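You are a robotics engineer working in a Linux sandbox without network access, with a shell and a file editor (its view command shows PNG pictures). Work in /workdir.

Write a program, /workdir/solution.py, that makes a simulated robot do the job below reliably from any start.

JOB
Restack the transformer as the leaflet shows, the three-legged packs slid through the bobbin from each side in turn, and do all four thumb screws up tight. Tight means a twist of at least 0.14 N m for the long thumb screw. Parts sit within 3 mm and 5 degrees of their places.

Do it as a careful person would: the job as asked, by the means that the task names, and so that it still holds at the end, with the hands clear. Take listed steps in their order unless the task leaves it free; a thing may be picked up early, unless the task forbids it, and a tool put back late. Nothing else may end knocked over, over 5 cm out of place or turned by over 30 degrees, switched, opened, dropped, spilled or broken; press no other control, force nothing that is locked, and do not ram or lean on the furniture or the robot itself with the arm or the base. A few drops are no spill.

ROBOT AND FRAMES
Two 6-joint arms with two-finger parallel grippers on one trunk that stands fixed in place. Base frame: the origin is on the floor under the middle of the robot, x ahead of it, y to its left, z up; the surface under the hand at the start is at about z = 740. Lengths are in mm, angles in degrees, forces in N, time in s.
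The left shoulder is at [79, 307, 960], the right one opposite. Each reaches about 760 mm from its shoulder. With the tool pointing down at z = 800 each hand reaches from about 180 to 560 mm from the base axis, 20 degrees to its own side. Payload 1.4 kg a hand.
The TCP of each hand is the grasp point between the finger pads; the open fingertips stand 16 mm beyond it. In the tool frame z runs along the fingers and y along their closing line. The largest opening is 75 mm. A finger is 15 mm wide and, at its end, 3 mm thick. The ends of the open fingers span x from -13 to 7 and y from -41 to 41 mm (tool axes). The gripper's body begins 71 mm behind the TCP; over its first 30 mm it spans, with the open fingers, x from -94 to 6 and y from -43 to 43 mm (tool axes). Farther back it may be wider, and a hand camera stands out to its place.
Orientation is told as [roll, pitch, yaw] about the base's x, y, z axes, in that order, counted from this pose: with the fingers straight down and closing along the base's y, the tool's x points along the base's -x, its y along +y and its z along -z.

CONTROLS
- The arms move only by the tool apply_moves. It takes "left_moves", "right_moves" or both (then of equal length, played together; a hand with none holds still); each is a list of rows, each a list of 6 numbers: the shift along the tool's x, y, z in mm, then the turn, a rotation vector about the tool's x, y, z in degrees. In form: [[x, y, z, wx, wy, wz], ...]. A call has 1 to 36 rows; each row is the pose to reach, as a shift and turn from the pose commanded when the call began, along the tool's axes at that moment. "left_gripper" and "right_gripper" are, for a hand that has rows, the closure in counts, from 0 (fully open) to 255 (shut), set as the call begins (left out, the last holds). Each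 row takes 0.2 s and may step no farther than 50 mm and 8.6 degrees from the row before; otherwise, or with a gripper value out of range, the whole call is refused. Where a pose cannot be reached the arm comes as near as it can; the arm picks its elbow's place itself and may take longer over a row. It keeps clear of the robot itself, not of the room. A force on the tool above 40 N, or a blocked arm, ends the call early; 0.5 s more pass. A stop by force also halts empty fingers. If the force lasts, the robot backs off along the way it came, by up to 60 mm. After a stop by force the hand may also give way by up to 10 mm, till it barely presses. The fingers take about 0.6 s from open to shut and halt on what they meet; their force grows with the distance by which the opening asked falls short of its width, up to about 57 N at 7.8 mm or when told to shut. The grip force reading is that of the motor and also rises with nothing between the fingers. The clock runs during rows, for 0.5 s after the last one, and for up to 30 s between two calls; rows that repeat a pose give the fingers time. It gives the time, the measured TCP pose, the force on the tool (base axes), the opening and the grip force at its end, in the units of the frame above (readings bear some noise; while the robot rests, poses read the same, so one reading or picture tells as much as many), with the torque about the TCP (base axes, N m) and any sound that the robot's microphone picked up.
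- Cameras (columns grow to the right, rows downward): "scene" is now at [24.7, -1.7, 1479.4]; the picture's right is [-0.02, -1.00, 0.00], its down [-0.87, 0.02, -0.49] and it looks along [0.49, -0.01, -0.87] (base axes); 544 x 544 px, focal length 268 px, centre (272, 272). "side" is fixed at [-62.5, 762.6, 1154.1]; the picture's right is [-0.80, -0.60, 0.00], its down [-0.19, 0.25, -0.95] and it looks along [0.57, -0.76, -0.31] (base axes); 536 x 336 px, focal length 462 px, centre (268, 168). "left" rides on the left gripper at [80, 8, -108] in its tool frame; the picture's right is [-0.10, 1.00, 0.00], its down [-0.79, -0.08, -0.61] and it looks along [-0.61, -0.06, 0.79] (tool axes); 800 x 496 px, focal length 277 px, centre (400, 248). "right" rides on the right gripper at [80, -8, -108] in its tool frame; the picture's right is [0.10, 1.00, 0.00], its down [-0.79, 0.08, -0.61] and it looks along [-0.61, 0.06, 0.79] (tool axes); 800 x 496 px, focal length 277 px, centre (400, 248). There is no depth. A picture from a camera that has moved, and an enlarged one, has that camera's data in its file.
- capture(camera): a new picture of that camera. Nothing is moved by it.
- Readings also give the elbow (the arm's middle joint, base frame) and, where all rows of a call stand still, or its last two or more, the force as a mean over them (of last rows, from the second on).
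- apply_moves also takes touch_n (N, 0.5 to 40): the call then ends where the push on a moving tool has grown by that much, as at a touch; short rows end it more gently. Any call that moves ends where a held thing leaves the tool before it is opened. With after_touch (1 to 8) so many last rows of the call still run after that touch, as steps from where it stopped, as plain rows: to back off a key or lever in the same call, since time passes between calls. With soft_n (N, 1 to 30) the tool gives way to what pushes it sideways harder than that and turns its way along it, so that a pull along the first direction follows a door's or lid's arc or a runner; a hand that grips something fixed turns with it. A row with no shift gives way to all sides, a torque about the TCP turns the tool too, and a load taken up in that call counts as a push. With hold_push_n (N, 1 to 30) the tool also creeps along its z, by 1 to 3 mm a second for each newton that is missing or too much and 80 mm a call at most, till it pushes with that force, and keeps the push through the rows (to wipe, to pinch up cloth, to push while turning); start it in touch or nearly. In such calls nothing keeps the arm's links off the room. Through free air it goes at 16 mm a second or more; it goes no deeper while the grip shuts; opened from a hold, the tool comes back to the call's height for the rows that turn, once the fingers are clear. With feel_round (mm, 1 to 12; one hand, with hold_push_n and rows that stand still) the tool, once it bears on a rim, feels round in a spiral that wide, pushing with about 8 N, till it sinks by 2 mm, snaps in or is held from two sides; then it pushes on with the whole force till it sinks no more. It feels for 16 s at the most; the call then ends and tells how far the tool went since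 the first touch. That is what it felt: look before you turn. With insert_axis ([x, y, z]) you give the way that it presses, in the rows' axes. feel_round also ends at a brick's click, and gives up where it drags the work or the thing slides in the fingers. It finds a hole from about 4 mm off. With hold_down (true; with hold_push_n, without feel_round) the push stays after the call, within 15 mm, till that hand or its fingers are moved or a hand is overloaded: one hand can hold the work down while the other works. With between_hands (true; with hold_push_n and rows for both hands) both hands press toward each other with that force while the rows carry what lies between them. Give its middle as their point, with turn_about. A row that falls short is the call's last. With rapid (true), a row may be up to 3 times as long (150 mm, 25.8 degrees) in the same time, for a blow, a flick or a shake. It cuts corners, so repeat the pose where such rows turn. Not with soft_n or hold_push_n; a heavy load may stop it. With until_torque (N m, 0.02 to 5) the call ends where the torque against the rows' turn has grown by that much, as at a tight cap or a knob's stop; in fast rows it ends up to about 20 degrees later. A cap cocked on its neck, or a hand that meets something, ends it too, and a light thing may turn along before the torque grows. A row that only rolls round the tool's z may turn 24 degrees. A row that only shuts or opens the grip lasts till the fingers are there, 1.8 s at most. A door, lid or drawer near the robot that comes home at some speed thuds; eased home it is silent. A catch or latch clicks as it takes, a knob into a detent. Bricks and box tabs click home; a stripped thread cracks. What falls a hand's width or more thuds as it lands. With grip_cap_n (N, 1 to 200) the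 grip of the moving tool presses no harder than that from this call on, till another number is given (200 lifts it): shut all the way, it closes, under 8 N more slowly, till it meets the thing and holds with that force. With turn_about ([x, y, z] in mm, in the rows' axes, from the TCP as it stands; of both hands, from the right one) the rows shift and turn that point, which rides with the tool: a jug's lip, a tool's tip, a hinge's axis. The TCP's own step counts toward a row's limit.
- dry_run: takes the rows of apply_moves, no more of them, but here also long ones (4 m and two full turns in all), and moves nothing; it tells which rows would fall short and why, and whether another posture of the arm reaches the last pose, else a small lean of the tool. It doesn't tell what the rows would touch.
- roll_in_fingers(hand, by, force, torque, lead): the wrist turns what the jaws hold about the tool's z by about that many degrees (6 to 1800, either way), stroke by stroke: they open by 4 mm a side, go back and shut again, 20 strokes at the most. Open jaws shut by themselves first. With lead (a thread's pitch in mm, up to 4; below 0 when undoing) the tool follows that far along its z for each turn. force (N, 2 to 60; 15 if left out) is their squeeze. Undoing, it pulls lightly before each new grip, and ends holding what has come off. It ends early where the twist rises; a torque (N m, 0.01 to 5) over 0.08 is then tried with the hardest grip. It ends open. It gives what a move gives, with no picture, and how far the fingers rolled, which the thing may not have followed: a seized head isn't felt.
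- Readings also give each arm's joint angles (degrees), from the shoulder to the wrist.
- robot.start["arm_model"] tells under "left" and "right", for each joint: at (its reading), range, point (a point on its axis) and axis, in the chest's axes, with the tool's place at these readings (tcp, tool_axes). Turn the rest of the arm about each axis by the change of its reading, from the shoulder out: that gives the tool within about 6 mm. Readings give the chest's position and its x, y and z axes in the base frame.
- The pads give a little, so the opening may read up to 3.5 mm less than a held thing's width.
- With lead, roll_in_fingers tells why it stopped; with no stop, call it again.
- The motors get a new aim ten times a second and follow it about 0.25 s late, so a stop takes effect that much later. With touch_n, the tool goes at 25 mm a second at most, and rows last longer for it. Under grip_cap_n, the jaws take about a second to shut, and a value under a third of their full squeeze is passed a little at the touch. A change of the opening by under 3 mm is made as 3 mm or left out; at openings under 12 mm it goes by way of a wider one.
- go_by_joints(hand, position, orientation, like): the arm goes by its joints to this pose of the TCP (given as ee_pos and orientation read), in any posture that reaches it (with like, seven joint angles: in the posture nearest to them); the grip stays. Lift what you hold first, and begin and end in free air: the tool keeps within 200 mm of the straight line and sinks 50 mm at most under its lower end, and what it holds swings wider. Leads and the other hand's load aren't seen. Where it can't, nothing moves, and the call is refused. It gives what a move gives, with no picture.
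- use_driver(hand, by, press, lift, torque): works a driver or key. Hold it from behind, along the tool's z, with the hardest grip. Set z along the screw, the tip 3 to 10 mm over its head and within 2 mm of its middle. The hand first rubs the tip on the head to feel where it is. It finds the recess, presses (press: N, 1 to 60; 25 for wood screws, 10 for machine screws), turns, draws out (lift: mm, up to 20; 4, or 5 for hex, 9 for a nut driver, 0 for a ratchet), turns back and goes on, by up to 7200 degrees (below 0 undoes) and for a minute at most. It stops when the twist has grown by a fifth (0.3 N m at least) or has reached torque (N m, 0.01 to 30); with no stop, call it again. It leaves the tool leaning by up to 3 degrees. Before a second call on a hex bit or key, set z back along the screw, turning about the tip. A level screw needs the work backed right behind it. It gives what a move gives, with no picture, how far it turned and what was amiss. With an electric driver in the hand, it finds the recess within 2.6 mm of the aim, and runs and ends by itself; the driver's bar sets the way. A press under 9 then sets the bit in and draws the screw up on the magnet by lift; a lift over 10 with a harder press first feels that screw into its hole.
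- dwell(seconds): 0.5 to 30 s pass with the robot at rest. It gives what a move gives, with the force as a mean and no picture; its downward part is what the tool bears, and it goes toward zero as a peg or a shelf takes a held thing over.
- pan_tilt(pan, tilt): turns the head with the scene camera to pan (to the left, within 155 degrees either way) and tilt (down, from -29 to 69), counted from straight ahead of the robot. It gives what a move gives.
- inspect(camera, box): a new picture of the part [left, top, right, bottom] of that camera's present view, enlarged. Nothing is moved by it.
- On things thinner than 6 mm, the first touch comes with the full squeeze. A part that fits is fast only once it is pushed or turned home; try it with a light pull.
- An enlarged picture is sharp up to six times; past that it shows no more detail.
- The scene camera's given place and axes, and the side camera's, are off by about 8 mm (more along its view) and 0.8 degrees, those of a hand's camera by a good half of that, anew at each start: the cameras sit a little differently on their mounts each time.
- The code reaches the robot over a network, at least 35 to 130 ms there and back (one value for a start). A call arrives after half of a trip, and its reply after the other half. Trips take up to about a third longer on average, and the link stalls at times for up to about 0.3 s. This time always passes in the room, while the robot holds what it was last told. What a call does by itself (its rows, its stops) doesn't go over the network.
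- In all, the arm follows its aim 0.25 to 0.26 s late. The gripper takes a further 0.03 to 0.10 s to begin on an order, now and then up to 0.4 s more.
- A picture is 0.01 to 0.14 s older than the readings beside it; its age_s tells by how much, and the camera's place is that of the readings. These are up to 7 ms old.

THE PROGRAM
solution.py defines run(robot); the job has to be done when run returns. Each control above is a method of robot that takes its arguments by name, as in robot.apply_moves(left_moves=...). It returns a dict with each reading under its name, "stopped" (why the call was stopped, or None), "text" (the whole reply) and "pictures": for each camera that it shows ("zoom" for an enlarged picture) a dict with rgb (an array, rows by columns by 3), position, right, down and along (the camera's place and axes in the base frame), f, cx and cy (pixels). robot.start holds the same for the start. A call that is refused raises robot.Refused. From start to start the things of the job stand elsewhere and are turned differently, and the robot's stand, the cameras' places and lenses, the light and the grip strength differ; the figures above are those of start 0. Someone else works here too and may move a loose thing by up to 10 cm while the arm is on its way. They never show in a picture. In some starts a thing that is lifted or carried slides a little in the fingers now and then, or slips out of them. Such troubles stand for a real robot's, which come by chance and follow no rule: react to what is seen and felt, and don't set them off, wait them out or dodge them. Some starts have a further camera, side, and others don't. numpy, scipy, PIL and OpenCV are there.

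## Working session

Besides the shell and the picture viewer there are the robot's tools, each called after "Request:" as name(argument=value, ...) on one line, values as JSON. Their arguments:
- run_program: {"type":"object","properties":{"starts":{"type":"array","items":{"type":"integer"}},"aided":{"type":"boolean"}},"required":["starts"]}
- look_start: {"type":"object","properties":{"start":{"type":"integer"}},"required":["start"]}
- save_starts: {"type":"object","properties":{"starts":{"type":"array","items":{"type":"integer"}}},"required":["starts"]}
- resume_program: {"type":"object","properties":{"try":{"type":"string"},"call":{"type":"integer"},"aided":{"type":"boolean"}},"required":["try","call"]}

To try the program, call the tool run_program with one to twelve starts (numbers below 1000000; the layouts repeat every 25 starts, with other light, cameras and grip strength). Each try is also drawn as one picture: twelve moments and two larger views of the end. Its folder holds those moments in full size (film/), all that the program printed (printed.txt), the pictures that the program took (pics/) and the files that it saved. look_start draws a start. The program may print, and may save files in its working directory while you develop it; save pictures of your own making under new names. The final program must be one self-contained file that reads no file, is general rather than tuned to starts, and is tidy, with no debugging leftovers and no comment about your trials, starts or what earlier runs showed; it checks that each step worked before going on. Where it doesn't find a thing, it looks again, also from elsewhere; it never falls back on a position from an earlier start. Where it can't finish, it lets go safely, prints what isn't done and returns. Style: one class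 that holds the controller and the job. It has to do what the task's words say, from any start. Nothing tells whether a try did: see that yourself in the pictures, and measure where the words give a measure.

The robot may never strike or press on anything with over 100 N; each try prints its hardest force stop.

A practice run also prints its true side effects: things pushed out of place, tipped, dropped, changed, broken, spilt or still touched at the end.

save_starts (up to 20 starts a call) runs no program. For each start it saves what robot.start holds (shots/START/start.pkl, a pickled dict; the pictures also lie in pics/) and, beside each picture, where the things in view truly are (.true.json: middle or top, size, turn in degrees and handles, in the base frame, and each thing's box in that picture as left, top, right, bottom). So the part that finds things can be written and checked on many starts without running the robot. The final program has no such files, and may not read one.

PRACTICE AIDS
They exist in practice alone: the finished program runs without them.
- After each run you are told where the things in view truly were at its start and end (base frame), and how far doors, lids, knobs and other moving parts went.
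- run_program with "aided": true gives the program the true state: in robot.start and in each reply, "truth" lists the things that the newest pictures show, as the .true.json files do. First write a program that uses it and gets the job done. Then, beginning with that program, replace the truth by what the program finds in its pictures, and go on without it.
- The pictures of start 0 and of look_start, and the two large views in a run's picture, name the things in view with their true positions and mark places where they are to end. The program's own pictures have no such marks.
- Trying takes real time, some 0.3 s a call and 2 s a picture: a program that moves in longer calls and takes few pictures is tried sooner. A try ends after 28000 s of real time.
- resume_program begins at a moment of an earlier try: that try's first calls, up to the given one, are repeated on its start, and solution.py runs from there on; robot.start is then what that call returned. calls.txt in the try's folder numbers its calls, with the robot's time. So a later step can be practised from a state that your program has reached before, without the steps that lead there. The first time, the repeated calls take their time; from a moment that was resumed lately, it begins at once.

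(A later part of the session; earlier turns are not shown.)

Request:
run_program(starts=[101,105,106,108,110,112,113,115,118,119,121,123], aided=false)

```text
start 101: the program ran to its end; ended at 1837 s after 978 calls; force stops 0; side effects: none; picture: runs/045_start101/film.png
truly, at the start (base frame, mm): wound bobbin middle [261.0, 6.0, 779.0], turned 18.0 degrees; straight core pack middle [315.0, 185.0, 763.0], turned -90.0 degrees; three-legged core pack middle [315.0, -235.0, 763.0], turned -90.0 degrees; straight core pack middle [315.0, -325.0, 763.0], turned -90.0 degrees; three-legged core pack middle [315.0, 95.0, 763.0], turned 90.0 degrees; straight core pack middle [420.0, 185.0, 763.0], turned -90.0 degrees; three-legged core pack middle [420.0, -235.0, 763.0], turned -90.0 degrees; straight core pack middle [420.0, -325.0, 763.0], turned -90.0 degrees; three-legged core pack middle [420.0, 95.0, 763.0], turned 90.0 degrees; clamp bracket middle [252.0, -395.0, 759.0], turned -18.0 degrees; clamp bracket middle [435.0, 294.0, 759.0], turned 74.0 degrees; long thumb screw middle [429.0, -290.0, 758.0], turned -109.0 degrees; long thumb screw middle [595.0, -59.0, 746.0], turned 42.0 degrees; long thumb screw middle [312.0, -383.0, 758.0], turned -119.0 degrees; long thumb screw middle [495.0, -344.0, 758.0], turned -141.0 degrees; towel middle [423.0, 650.0, 760.0], its own corners [[353.0, 692.0, 741.0], [311.0, 598.0, 756.0], [568.0, 609.0, 741.0], [519.0, 738.0, 741.0]], 28% lying open
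truly, at the end (base frame, mm): wound bobbin middle [410.0, -70.0, 791.0], turned 90.0 degrees; straight core pack middle [409.0, -48.0, 794.0], turned -90.0 degrees; three-legged core pack middle [409.0, -76.0, 794.0], turned -90.0 degrees; straight core pack middle [409.0, -92.0, 802.0], turned 90.0 degrees; three-legged core pack middle [409.0, -65.0, 802.0], turned 90.0 degrees; straight core pack middle [410.0, -48.0, 778.0], turned -91.0 degrees; three-legged core pack middle [410.0, -76.0, 778.0], turned -90.0 degrees; straight core pack middle [409.0, -92.0, 786.0], turned 90.0 degrees; three-legged core pack middle [410.0, -65.0, 786.0], turned 90.0 degrees; clamp bracket middle [409.0, -95.0, 813.0], turned -90.0 degrees; clamp bracket middle [409.0, -46.0, 813.0], turned 90.0 degrees; long thumb screw middle [382.0, -48.0, 801.0], turned -9.0 degrees; long thumb screw middle [382.0, -92.0, 801.0], turned 127.0 degrees; long thumb screw middle [437.0, -92.0, 801.0], turned 172.0 degrees; long thumb screw middle [437.0, -48.0, 801.0], turned 138.0 degrees; towel middle [423.0, 650.0, 760.0], its own corners [[353.0, 692.0, 741.0], [311.0, 598.0, 756.0], [568.0, 609.0, 741.0], [519.0, 738.0, 741.0]], 28% lying open

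start 105: the program ran to its end; ended at 1016 s after 579 calls; force stops 0; side effects: none; picture: runs/045_start105/film.png
truly, at the start (base frame, mm): wound bobbin middle [443.0, 238.0, 779.0], turned 180.0 degrees; straight core pack middle [315.0, 385.0, 763.0], turned -90.0 degrees; three-legged core pack middle [315.0, -35.0, 763.0], turned -90.0 degrees; straight core pack middle [315.0, -125.0, 763.0], turned -90.0 degrees; three-legged core pack middle [315.0, 295.0, 763.0], turned 90.0 degrees; straight core pack middle [420.0, 385.0, 763.0], turned -90.0 degrees; three-legged core pack middle [420.0, -35.0, 763.0], turned -90.0 degrees; straight core pack middle [420.0, -125.0, 763.0], turned -90.0 degrees; three-legged core pack middle [420.0, 295.0, 763.0], turned 90.0 degrees; clamp bracket middle [298.0, -245.0, 759.0], turned -165.0 degrees; clamp bracket middle [370.0, 554.0, 747.0], turned -56.0 degrees; long thumb screw middle [531.0, 243.0, 758.0], turned -20.0 degrees; long thumb screw middle [493.0, -196.0, 758.0], turned 136.0 degrees; long thumb screw middle [554.0, -50.0, 754.0], turned -97.0 degrees; long thumb screw middle [555.0, -198.0, 754.0], turned -43.0 degrees; transformer foot middle [410.0, 130.0, 763.0], turned -90.0 degrees
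truly, at the end (base frame, mm): wound bobbin middle [410.0, 130.0, 791.0], turned -90.0 degrees; straight core pack middle [410.0, 153.0, 794.0], turned 90.0 degrees; three-legged core pack middle [411.0, 125.0, 794.0], turned -89.0 degrees; straight core pack middle [410.0, 108.0, 802.0], turned -89.0 degrees; three-legged core pack middle [411.0, 136.0, 802.0], turned 91.0 degrees; straight core pack middle [410.0, 153.0, 778.0], turned 90.0 degrees; three-legged core pack middle [410.0, 125.0, 778.0], turned -90.0 degrees; straight core pack middle [410.0, 108.0, 786.0], turned -90.0 degrees; three-legged core pack middle [410.0, 136.0, 786.0], turned 90.0 degrees; clamp bracket middle [411.0, 99.0, 812.0], turned -79.0 degrees; clamp bracket middle [409.0, 154.0, 813.0], turned 90.0 degrees; long thumb screw middle [438.0, 108.0, 806.0], turned 93.0 degrees; long thumb screw middle [493.0, -195.0, 758.0], turned 136.0 degrees; long thumb screw middle [555.0, -50.0, 754.0], turned -113.0 degrees; long thumb screw middle [531.0, 114.0, 758.0], turned -46.0 degrees; khaki work shorts middle [378.0, -594.0, 775.0], its own corners (two of the hem, then the upper outer ends) [[365.0, -642.0, 741.0], [486.0, -634.0, 741.0], [495.0, -526.0, 744.0], [347.0, -502.0, 743.0]], the middle of its top edge [451.0, -573.0, 741.0], 17% lying open
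Not done: the next thumb screw and all that follows it are not in place (there is no place to lay a thumb screw down).
While standing clear: there is no place to lay a thumb screw down

start 106: the program ran to its end; ended at 2038 s after 1092 calls; force stops 0; side effects: none; picture: runs/045_start106/film.png
truly, at the start (base frame, mm): wound bobbin middle [318.0, 151.0, 779.0], turned 92.0 degrees; straight core pack middle [315.0, 335.0, 763.0], turned -90.0 degrees; three-legged core pack middle [315.0, -85.0, 763.0], turned -90.0 degrees; straight core pack middle [315.0, -175.0, 763.0], turned -90.0 degrees; three-legged core pack middle [315.0, 245.0, 763.0], turned 90.0 degrees; straight core pack middle [420.0, 335.0, 763.0], turned -90.0 degrees; three-legged core pack middle [420.0, -85.0, 763.0], turned -90.0 degrees; straight core pack middle [420.0, -175.0, 763.0], turned -90.0 degrees; three-legged core pack middle [420.0, 245.0, 763.0], turned 90.0 degrees; clamp bracket middle [478.0, -283.0, 759.0], turned -168.0 degrees; clamp bracket middle [447.0, 474.0, 758.0], turned 52.0 degrees; long thumb screw middle [566.0, 1.0, 753.0], turned -24.0 degrees; long thumb screw middle [488.0, -86.0, 758.0], turned 39.0 degrees; long thumb screw middle [222.0, -27.0, 746.0], turned 166.0 degrees; long thumb screw middle [293.0, -137.0, 758.0], turned -98.0 degrees; transformer foot middle [410.0, 80.0, 763.0], turned -90.0 degrees
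truly, at the end (base frame, mm): wound bobbin middle [410.0, 79.0, 791.0], turned 90.0 degrees; straight core pack middle [410.0, 57.0, 802.0], turned 90.0 degrees; three-legged core pack middle [410.0, 74.0, 794.0], turned -90.0 degrees; straight core pack middle [410.0, 102.0, 794.0], turned -91.0 degrees; three-legged core pack middle [410.0, 85.0, 802.0], turned 90.0 degrees; straight core pack middle [410.0, 102.0, 778.0], turned 90.0 degrees; three-legged core pack middle [410.0, 74.0, 778.0], turned -90.0 degrees; straight core pack middle [410.0, 58.0, 786.0], turned -90.0 degrees; three-legged core pack middle [410.0, 85.0, 786.0], turned 90.0 degrees; clamp bracket middle [410.0, 105.0, 813.0], turned 90.0 degrees; clamp bracket middle [411.0, 56.0, 813.0], turned -90.0 degrees; long thumb screw middle [438.0, 102.0, 801.0], turned 33.0 degrees; long thumb screw middle [383.0, 58.0, 801.0], turned 114.0 degrees; long thumb screw middle [383.0, 102.0, 801.0], turned 72.0 degrees; long thumb screw middle [438.0, 58.0, 801.0], turned -179.0 degrees; khaki work shorts middle [378.0, -644.0, 775.0], its own corners (two of the hem, then the upper outer ends) [[365.0, -692.0, 741.0], [486.0, -684.0, 741.0], [495.0, -576.0, 744.0], [347.0, -552.0, 743.0]], the middle of its top edge [451.0, -623.0, 741.0], 17% lying open

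start 108: the program ran to its end; ended at 2122 s after 1050 calls; force stops 0; side effects: none; picture: runs/045_start108/film.png
truly, at the start (base frame, mm): wound bobbin middle [492.0, 157.0, 779.0], turned -8.0 degrees; straight core pack middle [315.0, 285.0, 763.0], turned -90.0 degrees; three-legged core pack middle [315.0, -135.0, 763.0], turned -90.0 degrees; straight core pack middle [315.0, -225.0, 763.0], turned -90.0 degrees; three-legged core pack middle [315.0, 195.0, 763.0], turned 90.0 degrees; straight core pack middle [420.0, 285.0, 763.0], turned -90.0 degrees; three-legged core pack middle [420.0, -135.0, 763.0], turned -90.0 degrees; straight core pack middle [420.0, -225.0, 763.0], turned -90.0 degrees; three-legged core pack middle [420.0, 195.0, 763.0], turned 90.0 degrees; clamp bracket middle [455.0, -380.0, 747.0], turned 81.0 degrees; clamp bracket middle [388.0, 393.0, 759.0], turned 154.0 degrees; long thumb screw middle [543.0, 26.0, 763.0], turned -36.0 degrees; long thumb screw middle [556.0, -268.0, 754.0], turned -114.0 degrees; long thumb screw middle [494.0, -170.0, 758.0], turned 140.0 degrees; transformer parts board middle [400.0, 30.0, 766.0], turned -90.0 degrees; transformer foot middle [410.0, 30.0, 763.0], turned -90.0 degrees
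truly, at the end (base frame, mm): wound bobbin middle [410.0, 30.0, 791.0], turned 90.0 degrees; straight core pack middle [410.0, 52.0, 778.0], turned -90.0 degrees; three-legged core pack middle [410.0, 24.0, 794.0], turned -90.0 degrees; straight core pack middle [410.0, 7.0, 802.0], turned -90.0 degrees; three-legged core pack middle [410.0, 36.0, 802.0], turned 90.0 degrees; straight core pack middle [410.0, 52.0, 794.0], turned -91.0 degrees; three-legged core pack middle [410.0, 24.0, 778.0], turned -90.0 degrees; straight core pack middle [410.0, 8.0, 786.0], turned -90.0 degrees; three-legged core pack middle [410.0, 35.0, 786.0], turned 90.0 degrees; clamp bracket middle [410.0, 5.0, 813.0], turned -90.0 degrees; clamp bracket middle [410.0, 54.0, 813.0], turned 90.0 degrees; long thumb screw middle [383.0, 52.0, 801.0], turned -54.0 degrees; long thumb screw middle [438.0, 52.0, 801.0], turned 132.0 degrees; long thumb screw middle [437.0, 8.0, 801.0], turned 147.0 degrees; long thumb screw middle [382.0, 8.0, 801.0], turned 144.0 degrees; khaki work shorts middle [378.0, -694.0, 775.0], its own corners (two of the hem, then the upper outer ends) [[365.0, -742.0, 741.0], [486.0, -734.0, 741.0], [495.0, -626.0, 744.0], [347.0, -602.0, 743.0]], the middle of its top edge [451.0, -673.0, 741.0], 17% lying open

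start 110: the program ran to its end; ended at 2104 s after 1135 calls; force stops 0; side effects: none; picture: runs/045_start110/film.png
truly, at the start (base frame, mm): wound bobbin middle [507.0, -50.0, 779.0], turned -167.0 degrees; straight core pack middle [315.0, 185.0, 763.0], turned -90.0 degrees; three-legged core pack middle [315.0, -235.0, 763.0], turned -90.0 degrees; straight core pack middle [315.0, -325.0, 763.0], turned -90.0 degrees; three-legged core pack middle [315.0, 96.0, 763.0], turned 90.0 degrees; straight core pack middle [420.0, 185.0, 763.0], turned -90.0 degrees; three-legged core pack middle [420.0, -235.0, 763.0], turned -90.0 degrees; straight core pack middle [420.0, -325.0, 763.0], turned -90.0 degrees; three-legged core pack middle [420.0, 96.0, 763.0], turned 90.0 degrees; clamp bracket middle [410.0, -426.0, 759.0], turned 100.0 degrees; clamp bracket middle [310.0, 349.0, 747.0], turned -82.0 degrees; long thumb screw middle [564.0, 6.0, 753.0], turned -28.0 degrees; long thumb screw middle [527.0, -384.0, 758.0], turned 99.0 degrees; long thumb screw middle [499.0, -287.0, 761.0], turned 56.0 degrees; long thumb screw middle [490.0, -262.0, 758.0], turned 18.0 degrees; towel middle [423.0, 650.0, 760.0], its own corners [[353.0, 693.0, 741.0], [310.0, 598.0, 756.0], [568.0, 609.0, 741.0], [519.0, 739.0, 741.0]], 28% lying open
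truly, at the end (base frame, mm): wound bobbin middle [410.0, -70.0, 791.0], turned -90.0 degrees; straight core pack middle [410.0, -92.0, 802.0], turned -90.0 degrees; three-legged core pack middle [410.0, -75.0, 794.0], turned -90.0 degrees; straight core pack middle [410.0, -47.0, 794.0], turned -91.0 degrees; three-legged core pack middle [410.0, -64.0, 802.0], turned 90.0 degrees; straight core pack middle [410.0, -48.0, 778.0], turned -90.0 degrees; three-legged core pack middle [410.0, -75.0, 778.0], turned -90.0 degrees; straight core pack middle [410.0, -92.0, 786.0], turned 90.0 degrees; three-legged core pack middle [410.0, -64.0, 786.0], turned 90.0 degrees; clamp bracket middle [410.0, -45.0, 813.0], turned 90.0 degrees; clamp bracket middle [410.0, -94.0, 813.0], turned -90.0 degrees; long thumb screw middle [383.0, -48.0, 801.0], turned 2.0 degrees; long thumb screw middle [438.0, -48.0, 801.0], turned 55.0 degrees; long thumb screw middle [383.0, -92.0, 801.0], turned -73.0 degrees; long thumb screw middle [438.0, -92.0, 801.0], turned 102.0 degrees; towel middle [423.0, 650.0, 760.0], its own corners [[353.0, 693.0, 741.0], [310.0, 598.0, 756.0], [568.0, 609.0, 741.0], [519.0, 739.0, 741.0]], 28% lying open

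start 112: the program ran to its end; ended at 1539 s after 890 calls; force stops 0; side effects: tf e3 is still touched; picture: runs/045_start112/film.png
truly, at the start (base frame, mm): wound bobbin middle [282.0, 132.0, 779.0], turned -5.0 degrees; straight core pack middle [315.0, 285.0, 763.0], turned -90.0 degrees; three-legged core pack middle [315.0, -135.0, 763.0], turned -90.0 degrees; straight core pack middle [315.0, -225.0, 763.0], turned -90.0 degrees; three-legged core pack middle [315.0, 196.0, 763.0], turned 90.0 degrees; straight core pack middle [420.0, 285.0, 763.0], turned -90.0 degrees; three-legged core pack middle [420.0, -135.0, 763.0], turned -90.0 degrees; straight core pack middle [420.0, -225.0, 763.0], turned -90.0 degrees; three-legged core pack middle [420.0, 196.0, 763.0], turned 90.0 degrees; clamp bracket middle [540.0, -345.0, 759.0], turned -72.0 degrees; clamp bracket middle [368.0, 322.0, 759.0], turned -89.0 degrees; long thumb screw middle [327.0, -194.0, 758.0], turned -150.0 degrees; long thumb screw middle [480.0, -278.0, 758.0], turned 58.0 degrees; long thumb screw middle [549.0, -288.0, 755.0], turned 16.0 degrees; long thumb screw middle [590.0, 2.0, 746.0], turned -24.0 degrees; transformer foot middle [410.0, 30.0, 763.0], turned -90.0 degrees
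truly, at the end (base frame, mm): wound bobbin middle [409.0, 30.0, 791.0], turned 90.0 degrees; straight core pack middle [450.0, -20.0, 769.0], turned 91.0 degrees; three-legged core pack middle [315.0, -135.0, 763.0], turned -90.0 degrees; straight core pack middle [410.0, 6.0, 786.0], turned 91.0 degrees; three-legged core pack middle [291.0, 88.0, 756.0], turned -120.0 degrees; straight core pack middle [410.0, 66.0, 769.0], turned -76.0 degrees; three-legged core pack middle [409.0, 23.0, 778.0], turned -91.0 degrees; straight core pack middle [429.0, -140.0, 756.0], turned -95.0 degrees; three-legged core pack middle [409.0, 36.0, 791.0], turned 89.0 degrees; clamp bracket middle [540.0, -345.0, 759.0], turned -72.0 degrees; clamp bracket middle [368.0, 322.0, 759.0], turned -89.0 degrees; long thumb screw middle [329.0, -188.0, 758.0], turned -164.0 degrees; long thumb screw middle [480.0, -278.0, 758.0], turned 58.0 degrees; long thumb screw middle [550.0, -287.0, 755.0], turned 71.0 degrees; long thumb screw middle [587.0, -4.0, 746.0], turned -25.0 degrees; transformer foot middle [410.0, 30.0, 763.0], turned -90.0 degrees
Not done: the next straight pack and all that follows it are not in place (a straight pack doesn't come to its place).
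opening), **options)
    ~~~~~~~~~^^^^^^^^^^^^^^^^^^^^^^^^^^^^^^^^^^^^^^^^^^^^^^^^^^^^^^^^^^^^^^^^^^^^^^^^^^^^^^^^^^^^^^^^^^
  File "solution.py", line 1030, in send
    self.reply = self.robot.apply_moves(**{hand + "_moves": rows}, **options)
                 ~~~~~~~~~~~~~~~~~~~~~~^^^^^^^^^^^^^^^^^^^^^^^^^^^^^^^^^^^^^^
  File "solution.py", line 2499, in call
    raise Enough()
<run_path>.Enough

start 113: the program ran to its end; ended at 1956 s after 1024 calls; force stops 0; side effects: none; picture: runs/045_start113/film.png
truly, at the start (base frame, mm): wound bobbin middle [407.0, 172.0, 779.0], turned -5.0 degrees; straight core pack middle [415.0, 335.0, 763.0], turned -90.0 degrees; three-legged core pack middle [415.0, -85.0, 763.0], turned -90.0 degrees; straight core pack middle [415.0, -175.0, 763.0], turned -90.0 degrees; three-legged core pack middle [415.0, 246.0, 763.0], turned 90.0 degrees; straight core pack middle [520.0, 335.0, 763.0], turned -90.0 degrees; three-legged core pack middle [520.0, -85.0, 763.0], turned -90.0 degrees; straight core pack middle [520.0, -175.0, 763.0], turned -90.0 degrees; three-legged core pack middle [520.0, 246.0, 763.0], turned 90.0 degrees; clamp bracket middle [590.0, -334.0, 747.0], turned 95.0 degrees; clamp bracket middle [443.0, 393.0, 759.0], turned -2.0 degrees; long thumb screw middle [579.0, -141.0, 758.0], turned -5.0 degrees; long thumb screw middle [672.0, -145.0, 753.0], turned -11.0 degrees; long thumb screw middle [443.0, -136.0, 758.0], turned -117.0 degrees; long thumb screw middle [667.0, -44.0, 758.0], turned 19.0 degrees; khaki work shorts middle [479.0, -644.0, 775.0], its own corners (two of the hem, then the upper outer ends) [[465.0, -692.0, 741.0], [586.0, -684.0, 741.0], [596.0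, -576.0, 744.0], [447.0, -552.0, 743.0]], the middle of its top edge [551.0, -622.0, 741.0], 17% lying open
truly, at the end (base frame, mm): wound bobbin middle [511.0, 80.0, 791.0], turned 90.0 degrees; straight core pack middle [511.0, 102.0, 778.0], turned 90.0 degrees; three-legged core pack middle [511.0, 75.0, 794.0], turned -90.0 degrees; straight core pack middle [510.0, 102.0, 794.0], turned -90.0 degrees; three-legged core pack middle [511.0, 75.0, 778.0], turned -90.0 degrees; straight core pack middle [511.0, 58.0, 786.0], turned 90.0 degrees; three-legged core pack middle [511.0, 86.0, 802.0], turned 90.0 degrees; straight core pack middle [511.0, 58.0, 802.0], turned -90.0 degrees; three-legged core pack middle [511.0, 86.0, 786.0], turned 90.0 degrees; clamp bracket middle [511.0, 56.0, 813.0], turned -90.0 degrees; clamp bracket middle [511.0, 105.0, 813.0], turned 90.0 degrees; long thumb screw middle [538.0, 102.0, 801.0], turned 66.0 degrees; long thumb screw middle [483.0, 58.0, 801.0], turned 149.0 degrees; long thumb screw middle [538.0, 58.0, 801.0], turned 167.0 degrees; long thumb screw middle [483.0, 102.0, 801.0], turned 55.0 degrees; khaki work shorts middle [479.0, -644.0, 775.0], its own corners (two of the hem, then the upper outer ends) [[465.0, -692.0, 741.0], [586.0, -684.0, 741.0], [596.0, -576.0, 744.0], [447.0, -552.0, 743.0]], the middle of its top edge [551.0, -622.0, 741.0], 17% lying open

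start 115: the program ran to its end; ended at 2487 s after 1618 calls; force stops 0; side effects: none; picture: runs/045_start115/film.png
truly, at the start (base frame, mm): wound bobbin middle [208.0, -47.0, 779.0], turned 125.0 degrees; straight core pack middle [265.0, 235.0, 763.0], turned -90.0 degrees; three-legged core pack middle [265.0, -185.0, 763.0], turned -90.0 degrees; straight core pack middle [265.0, -275.0, 763.0], turned -90.0 degrees; three-legged core pack middle [265.0, 145.0, 763.0], turned 90.0 degrees; straight core pack middle [370.0, 235.0, 763.0], turned -90.0 degrees; three-legged core pack middle [370.0, -185.0, 763.0], turned -90.0 degrees; straight core pack middle [370.0, -275.0, 763.0], turned -90.0 degrees; three-legged core pack middle [370.0, 145.0, 763.0], turned 90.0 degrees; clamp bracket middle [467.0, -377.0, 759.0], turned -15.0 degrees; clamp bracket middle [388.0, 364.0, 759.0], turned -107.0 degrees; long thumb screw middle [232.0, -241.0, 758.0], turned -101.0 degrees; long thumb screw middle [209.0, -313.0, 757.0], turned -174.0 degrees; long thumb screw middle [197.0, -267.0, 754.0], turned -164.0 degrees; long thumb screw middle [541.0, -245.0, 746.0], turned 152.0 degrees; transformer foot middle [360.0, -20.0, 763.0], turned -90.0 degrees
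truly, at the end (base frame, mm): wound bobbin middle [360.0, -21.0, 791.0], turned 91.0 degrees; straight core pack middle [360.0, 2.0, 794.0], turned 90.0 degrees; three-legged core pack middle [360.0, -26.0, 794.0], turned -89.0 degrees; straight core pack middle [360.0, -43.0, 802.0], turned -89.0 degrees; three-legged core pack middle [360.0, -16.0, 802.0], turned 91.0 degrees; straight core pack middle [360.0, 2.0, 778.0], turned -90.0 degrees; three-legged core pack middle [360.0, -26.0, 778.0], turned -89.0 degrees; straight core pack middle [361.0, -42.0, 786.0], turned -89.0 degrees; three-legged core pack middle [360.0, -15.0, 786.0], turned 90.0 degrees; clamp bracket middle [360.0, -45.0, 813.0], turned -89.0 degrees; clamp bracket middle [359.0, 7.0, 813.0], turned 88.0 degrees; long thumb screw middle [435.0, 77.0, 758.0], turned 151.0 degrees; long thumb screw middle [387.0, -42.0, 806.0], turned -105.0 degrees; long thumb screw middle [196.0, -268.0, 754.0], turned -171.0 degrees; long thumb screw middle [387.0, 2.0, 806.0], turned -30.0 degrees; towel middle [373.0, 700.0, 760.0], its own corners [[303.0, 742.0, 741.0], [261.0, 648.0, 756.0], [518.0, 659.0, 741.0], [469.0, 788.0, 741.0]], 28% lying open
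Not done: the next thumb screw and all that follows it are not in place (no grip on it worked).

start 118: the program ran to its end; ended at 2118 s after 1057 calls; force stops 0; side effects: none; picture: runs/045_start118/film.png
truly, at the start (base frame, mm): wound bobbin middle [565.0, 300.0, 779.0], turned -90.0 degrees; straight core pack middle [365.0, 385.0, 763.0], turned -90.0 degrees; three-legged core pack middle [365.0, -35.0, 763.0], turned -90.0 degrees; straight core pack middle [365.0, -125.0, 763.0], turned -90.0 degrees; three-legged core pack middle [365.0, 296.0, 763.0], turned 90.0 degrees; straight core pack middle [470.0, 385.0, 763.0], turned -90.0 degrees; three-legged core pack middle [470.0, -35.0, 763.0], turned -90.0 degrees; straight core pack middle [470.0, -125.0, 763.0], turned -90.0 degrees; three-legged core pack middle [470.0, 296.0, 763.0], turned 90.0 degrees; clamp bracket middle [474.0, -207.0, 759.0], turned 7.0 degrees; clamp bracket middle [357.0, 472.0, 759.0], turned -68.0 degrees; long thumb screw middle [606.0, 16.0, 754.0], turned 95.0 degrees; long thumb screw middle [619.0, 64.0, 746.0], turned -6.0 degrees; long thumb screw middle [519.0, -168.0, 758.0], turned -51.0 degrees; long thumb screw middle [421.0, -170.0, 758.0], turned 73.0 degrees; transformer foot middle [460.0, 130.0, 763.0], turned -90.0 degrees
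truly, at the end (base frame, mm): wound bobbin middle [460.0, 131.0, 791.0], turned -90.0 degrees; straight core pack middle [460.0, 108.0, 786.0], turned -90.0 degrees; three-legged core pack middle [460.0, 136.0, 802.0], turned 90.0 degrees; straight core pack middle [461.0, 152.0, 794.0], turned -90.0 degrees; three-legged core pack middle [460.0, 136.0, 786.0], turned 90.0 degrees; straight core pack middle [460.0, 152.0, 778.0], turned 90.0 degrees; three-legged core pack middle [460.0, 125.0, 794.0], turned -90.0 degrees; straight core pack middle [460.0, 108.0, 802.0], turned -91.0 degrees; three-legged core pack middle [460.0, 125.0, 778.0], turned -90.0 degrees; clamp bracket middle [460.0, 106.0, 813.0], turned -89.0 degrees; clamp bracket middle [460.0, 155.0, 813.0], turned 90.0 degrees; long thumb screw middle [432.0, 152.0, 801.0], turned -154.0 degrees; long thumb screw middle [432.0, 108.0, 801.0], turned 130.0 degrees; long thumb screw middle [487.0, 152.0, 801.0], turned 179.0 degrees; long thumb screw middle [487.0, 108.0, 801.0], turned 168.0 degrees; khaki work shorts middle [429.0, -594.0, 775.0], its own corners (two of the hem, then the upper outer ends) [[415.0, -642.0, 741.0], [536.0, -634.0, 741.0], [546.0, -526.0, 744.0], [397.0, -502.0, 743.0]], the middle of its top edge [501.0, -572.0, 741.0], 17% lying open

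start 119: the program ran to its end; ended at 2082 s after 1158 calls; force stops 0; side effects: none; picture: runs/045_start119/film.png
truly, at the start (base frame, mm): wound bobbin middle [410.0, 3.0, 779.0], turned -159.0 degrees; straight core pack middle [415.0, 185.0, 763.0], turned -90.0 degrees; three-legged core pack middle [415.0, -235.0, 763.0], turned -90.0 degrees; straight core pack middle [415.0, -325.0, 763.0], turned -90.0 degrees; three-legged core pack middle [415.0, 95.0, 763.0], turned 90.0 degrees; straight core pack middle [520.0, 185.0, 763.0], turned -90.0 degrees; three-legged core pack middle [520.0, -235.0, 763.0], turned -90.0 degrees; straight core pack middle [520.0, -325.0, 763.0], turned -90.0 degrees; three-legged core pack middle [520.0, 95.0, 763.0], turned 90.0 degrees; clamp bracket middle [525.0, -438.0, 759.0], turned 175.0 degrees; clamp bracket middle [502.0, 312.0, 759.0], turned -146.0 degrees; long thumb screw middle [626.0, -63.0, 758.0], turned 13.0 degrees; long thumb screw middle [651.0, -37.0, 755.0], turned -116.0 degrees; long thumb screw middle [560.0, -299.0, 758.0], turned -98.0 degrees; long thumb screw middle [456.0, -361.0, 758.0], turned -76.0 degrees; transformer foot middle [510.0, -70.0, 763.0], turned -90.0 degrees
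truly, at the end (base frame, mm): wound bobbin middle [510.0, -69.0, 791.0], turned 90.0 degrees; straight core pack middle [511.0, -92.0, 802.0], turned -89.0 degrees; three-legged core pack middle [510.0, -75.0, 778.0], turned -90.0 degrees; straight core pack middle [510.0, -47.0, 778.0], turned -90.0 degrees; three-legged core pack middle [510.0, -64.0, 786.0], turned 90.0 degrees; straight core pack middle [510.0, -47.0, 794.0], turned -90.0 degrees; three-legged core pack middle [510.0, -75.0, 794.0], turned -89.0 degrees; straight core pack middle [510.0, -91.0, 786.0], turned 90.0 degrees; three-legged core pack middle [510.0, -64.0, 802.0], turned 90.0 degrees; clamp bracket middle [510.0, -45.0, 813.0], turned 90.0 degrees; clamp bracket middle [511.0, -94.0, 813.0], turned -89.0 degrees; long thumb screw middle [483.0, -48.0, 801.0], turned 108.0 degrees; long thumb screw middle [483.0, -92.0, 801.0], turned 92.0 degrees; long thumb screw middle [538.0, -48.0, 801.0], turned 71.0 degrees; long thumb screw middle [538.0, -92.0, 801.0], turned -178.0 degrees; towel middle [523.0, 650.0, 760.0], its own corners [[453.0, 692.0, 741.0], [411.0, 598.0, 756.0], [668.0, 609.0, 741.0], [619.0, 738.0, 741.0]], 28% lying open

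start 121: the program ran to its end; ended at 550 s after 222 calls; force stops 0; side effects: none; picture: runs/045_start121/film.png
truly, at the start (base frame, mm): wound bobbin middle [614.0, 93.0, 779.0], turned -3.0 degrees; straight core pack middle [415.0, 235.0, 763.0], turned -90.0 degrees; three-legged core pack middle [415.0, -185.0, 763.0], turned -90.0 degrees; straight core pack middle [415.0, -275.0, 763.0], turned -90.0 degrees; three-legged core pack middle [415.0, 146.0, 763.0], turned 90.0 degrees; straight core pack middle [520.0, 235.0, 763.0], turned -90.0 degrees; three-legged core pack middle [520.0, -185.0, 763.0], turned -90.0 degrees; straight core pack middle [520.0, -275.0, 763.0], turned -90.0 degrees; three-legged core pack middle [520.0, 146.0, 763.0], turned 90.0 degrees; clamp bracket middle [401.0, -361.0, 759.0], turned -18.0 degrees; clamp bracket middle [609.0, 279.0, 759.0], turned -9.0 degrees; long thumb screw middle [589.0, -222.0, 758.0], turned 33.0 degrees; long thumb screw middle [473.0, -319.0, 758.0], turned -152.0 degrees; long thumb screw middle [656.0, -292.0, 754.0], turned 27.0 degrees; long thumb screw middle [339.0, -248.0, 753.0], turned -179.0 degrees; transformer parts board middle [500.0, -20.0, 766.0], turned -90.0 degrees
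truly, at the end (base frame, mm): wound bobbin middle [598.0, 3.0, 779.0], turned -4.0 degrees; straight core pack middle [415.0, 235.0, 763.0], turned -90.0 degrees; three-legged core pack middle [415.0, -185.0, 763.0], turned -90.0 degrees; straight core pack middle [415.0, -275.0, 763.0], turned -90.0 degrees; three-legged core pack middle [415.0, 146.0, 763.0], turned 90.0 degrees; straight core pack middle [520.0, 235.0, 763.0], turned -90.0 degrees; three-legged core pack middle [520.0, -185.0, 763.0], turned -90.0 degrees; straight core pack middle [520.0, -275.0, 763.0], turned -90.0 degrees; three-legged core pack middle [520.0, 146.0, 763.0], turned 90.0 degrees; clamp bracket middle [401.0, -361.0, 759.0], turned -18.0 degrees; clamp bracket middle [609.0, 279.0, 759.0], turned -9.0 degrees; long thumb screw middle [589.0, -222.0, 758.0], turned 33.0 degrees; long thumb screw middle [473.0, -319.0, 758.0], turned -152.0 degrees; long thumb screw middle [656.0, -292.0, 754.0], turned 27.0 degrees; long thumb screw middle [339.0, -248.0, 753.0], turned -179.0 degrees; khaki work shorts middle [479.0, -744.0, 775.0], its own corners (two of the hem, then the upper outer ends) [[465.0, -792.0, 741.0], [586.0, -784.0, 741.0], [596.0, -676.0, 744.0], [447.0, -652.0, 743.0]], the middle of its top edge [551.0, -722.0, 741.0], 17% lying open
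Not done: the next bobbin and all that follows it are not in place (no grip on it worked).

start 123: the program ran to its end; ended at 1524 s after 808 calls; force stops 0; side effects: none; picture: runs/045_start123/film.png
truly, at the start (base frame, mm): wound bobbin middle [411.0, 51.0, 779.0], turned 172.0 degrees; straight core pack middle [415.0, 285.0, 763.0], turned -90.0 degrees; three-legged core pack middle [415.0, -135.0, 763.0], turned -90.0 degrees; straight core pack middle [415.0, -225.0, 763.0], turned -90.0 degrees; three-legged core pack middle [415.0, 195.0, 763.0], turned 90.0 degrees; straight core pack middle [520.0, 285.0, 763.0], turned -90.0 degrees; three-legged core pack middle [520.0, -135.0, 763.0], turned -90.0 degrees; straight core pack middle [520.0, -225.0, 763.0], turned -90.0 degrees; three-legged core pack middle [520.0, 195.0, 763.0], turned 90.0 degrees; clamp bracket middle [394.0, -312.0, 759.0], turned -28.0 degrees; clamp bracket middle [444.0, 406.0, 759.0], turned -71.0 degrees; long thumb screw middle [625.0, 3.0, 758.0], turned 53.0 degrees; long thumb screw middle [658.0, 148.0, 753.0], turned 127.0 degrees; long thumb screw middle [584.0, -155.0, 758.0], turned 10.0 degrees; transformer parts board middle [500.0, 30.0, 766.0], turned -90.0 degrees; transformer foot middle [510.0, 30.0, 763.0], turned -90.0 degrees
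truly, at the end (base frame, mm): wound bobbin middle [510.0, 30.0, 791.0], turned -90.0 degrees; straight core pack middle [510.0, 52.0, 778.0], turned -90.0 degrees; three-legged core pack middle [510.0, 25.0, 778.0], turned -90.0 degrees; straight core pack middle [510.0, 8.0, 786.0], turned -90.0 degrees; three-legged core pack middle [510.0, 36.0, 786.0], turned 90.0 degrees; straight core pack middle [510.0, 8.0, 802.0], turned -90.0 degrees; three-legged core pack middle [510.0, 25.0, 794.0], turned -90.0 degrees; straight core pack middle [510.0, 52.0, 794.0], turned -90.0 degrees; three-legged core pack middle [510.0, 36.0, 802.0], turned 90.0 degrees; clamp bracket middle [510.0, 55.0, 813.0], turned 90.0 degrees; clamp bracket middle [510.0, 6.0, 813.0], turned -91.0 degrees; long thumb screw middle [538.0, 52.0, 806.0], turned 60.0 degrees; long thumb screw middle [662.0, 142.0, 746.0], turned 179.0 degrees; long thumb screw middle [538.0, 8.0, 806.0], turned -150.0 degrees; long thumb screw middle [665.0, -157.0, 753.0], turned -91.0 degrees; khaki work shorts middle [478.0, -694.0, 775.0], its own corners (two of the hem, then the upper outer ends) [[465.0, -742.0, 741.0], [586.0, -734.0, 741.0], [595.0, -626.0, 744.0], [447.0, -602.0, 743.0]], the middle of its top edge [551.0, -673.0, 741.0], 17% lying open
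Not done: the next thumb screw and all that follows it are not in place (no grip on it worked).
```

```bash
cd /workdir && cat tr.sh lr.sh; for s in 101 105 106 108 110 112 113 115 118 119 121 123; do echo "== $s $(grep '^\[' runs/045_start$s/log.txt | tail -1 | cut -c1-50)"; grep -E 'TROUBLE|SOUND|STOP' runs/045_start$s/log.txt | cut -c1-130; done
```

```text
#!/bin/bash
# usage: tr.sh BATCH starts... : troubles and ends
b=$1; shift
for s in "$@"; do grep -E "TROUBLE|END|Error|STOP|SOUND|REFUSED" runs/${b}_start$s/log.txt | sed "s/ cpu *[0-9]*//; s/\['.*//; s/\[\]//; s/  */ /g; s/^/$s /" | cut -c1-${W:-120} | uniq -f 6 -c | sed 's/^ *//' | head -${N:-10}; done
#!/bin/bash
# usage: lr.sh RUN from to [pattern] : log lines of a call range, compact
grep "^\[" /workdir/runs/$1/log.txt | sed 's/np.float64//g; s/array//g' | awk -v a=$2 -v b=$3 '{s=$0; sub(/^[^c]*c */,"",s); n=s+0; if(n>=a&&n<=b){t=$0; sub(/^[^\]]*\] */,"",t); print n, t}}' | sed -E 's/([0-9]\.[0-9])[0-9]+/\1/g; s/  +/ /g; s/\[ /[/g' | grep -E "${4:-.}" | grep -v "^[0-9]* again" | cut -c1-${W:-130}
== 101 [4237 c 978 t1837 cpu 236] END 27
== 105 [2321 c 579 t1015 cpu 239] END 15
[1542 c 447 t 722 cpu 125] TROUBLE a screw doesn't stand in its hole [] 
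[1832 c 501 t 851 cpu 180] TROUBLE a pose is out of the right arm's reach [] 
[2217 c 558 t 981 cpu 234] TROUBLE a pose is out of the right arm's reach [] 
[2272 c 563 t 994 cpu 235] TROUBLE there is no place to lay a thumb screw down [] 
[2278 c 566 t 997 cpu 235] TROUBLE there is no place to lay a thumb screw down [] 
[2283 c 568 t 999 cpu 236] TROUBLE there is no place to lay a thumb screw down [] 
[2288 c 570 t1000 cpu 236] TROUBLE there is no place to lay a thumb screw down [] 
[2293 c 572 t1002 cpu 237] TROUBLE there is no place to lay a thumb screw down [] 
[2297 c 574 t1004 cpu 238] TROUBLE there is no place to lay a thumb screw down [] 
== 106 [4476 c1092 t2037 cpu 326] END 27
[ 778 c 232 t 370 cpu  78] TROUBLE a straight pack doesn't come to its place [] 
[1080 c 329 t 508 cpu 105] TROUBLE a straight pack doesn't come to its place [] 
== 108 [4663 c1050 t2122 cpu 480] END 27
[ 398 c  90 t 170 cpu  47] TROUBLE a straight pack doesn't come to its place [] 
== 110 [4685 c1135 t2104 cpu 315] END 27
[ 764 c 216 t 362 cpu  78] TROUBLE a straight pack doesn't come to its place [] 
[ 851 c 244 t 404 cpu  89] STOP stopped in row 5 (right hand): the held thing left the tool; the commanded pose is now the measure
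[ 851 c 244 t 404 cpu  89] TROUBLE the right arm was stopped: stopped in row 5 (right hand): the held thing left the tool; the com
[1107 c 335 t 535 cpu 119] STOP stopped in row 5 (left hand): the held thing left the tool; the commanded pose is now the measured
[1107 c 335 t 535 cpu 119] TROUBLE the left arm was stopped: stopped in row 5 (left hand): the held thing left the tool; the comma
== 112 [3304 c 890 t1539 cpu 376] Traceback (most recent 
[ 565 c 167 t 277 cpu  60] STOP stopped in row 8 (right hand): the held thing left the tool; the commanded pose is now the measure
[ 565 c 167 t 277 cpu  60] TROUBLE the right arm was stopped: stopped in row 8 (right hand): the held thing left the tool; the com
[ 801 c 235 t 386 cpu  83] TROUBLE a straight pack doesn't lie in its place [] 
[1149 c 335 t 550 cpu 119] TROUBLE a three-legged pack doesn't go all the way in [] 
[1439 c 417 t 667 cpu 130] TROUBLE a three-legged pack doesn't go all the way in [] 
[1827 c 528 t 838 cpu 147] TROUBLE a three-legged pack doesn't enter the bobbin [] 
[2167 c 634 t 997 cpu 163] TROUBLE a three-legged pack doesn't enter the bobbin [] 
[2614 c 729 t1181 cpu 227] TROUBLE no hand can take a straight pack [] 
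[2889 c 806 t1348 cpu 294] TROUBLE no hand can take a straight pack [] 
[3152 c 852 t1478 cpu 366] TROUBLE no hand can take a straight pack [] 
[3304 c 890 t1539 cpu 376] TROUBLE a straight pack doesn't come to its place [] 
== 113 [4432 c1024 t1956 cpu 305] END 27
[2368 c 585 t1051 cpu 251] TROUBLE there is no place to lay a thumb screw down [] 
== 115 [4848 c1618 t2486 cpu 399] END 17
[ 682 c 202 t 338 cpu  71] STOP stopped in row 6 (left hand): the held thing left the tool; the commanded pose is now the measured
[ 682 c 202 t 338 cpu  71] TROUBLE the left arm was stopped: stopped in row 6 (left hand): the held thing left the tool; the comma
[1539 c 469 t 735 cpu 121] TROUBLE a bracket doesn't come to its place [] 
[2668 c 734 t1183 cpu 210] STOP stopped in row 13 (right hand): the held thing left the tool; the commanded pose is now the measur
[2668 c 734 t1183 cpu 210] TROUBLE the right arm was stopped: stopped in row 13 (right hand): the held thing left the tool; the co
[3366 c 993 t1558 cpu 282] TROUBLE a screw doesn't go into its hole [] 
[3497 c1029 t1622 cpu 290] TROUBLE the screw doesn't show in the fingers [] 
[4119 c1275 t1964 cpu 345] TROUBLE a screw doesn't go into its hole [] 
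[4395 c1393 t2128 cpu 371] TROUBLE a bracket doesn't show in its place [] 
[4725 c1555 t2385 cpu 392] TROUBLE the foot doesn't show in the left hand's picture [] 
== 118 [4594 c1057 t2117 cpu 472] END 27
[2211 c 579 t1000 cpu 266] TROUBLE no hand can take a thumb screw [] 
[2296 c 592 t1063 cpu 296] TROUBLE no hand can take a thumb screw [] 
[2399 c 605 t1105 cpu 328] TROUBLE no hand can take a thumb screw [] 
== 119 [4575 c1158 t2081 cpu 292] END 27
[ 447 c 115 t 208 cpu  50] TROUBLE a straight pack doesn't come to its place [] 
== 121 [ 933 c 222 t 549 cpu 215] END 1
[ 643 c 152 t 365 cpu 133] TROUBLE a bobbin is nowhere to be seen [] 
== 123 [3252 c 808 t1523 cpu 476] END 17
[ 868 c 248 t 396 cpu  85] TROUBLE a straight pack doesn't come to its place [] 
```

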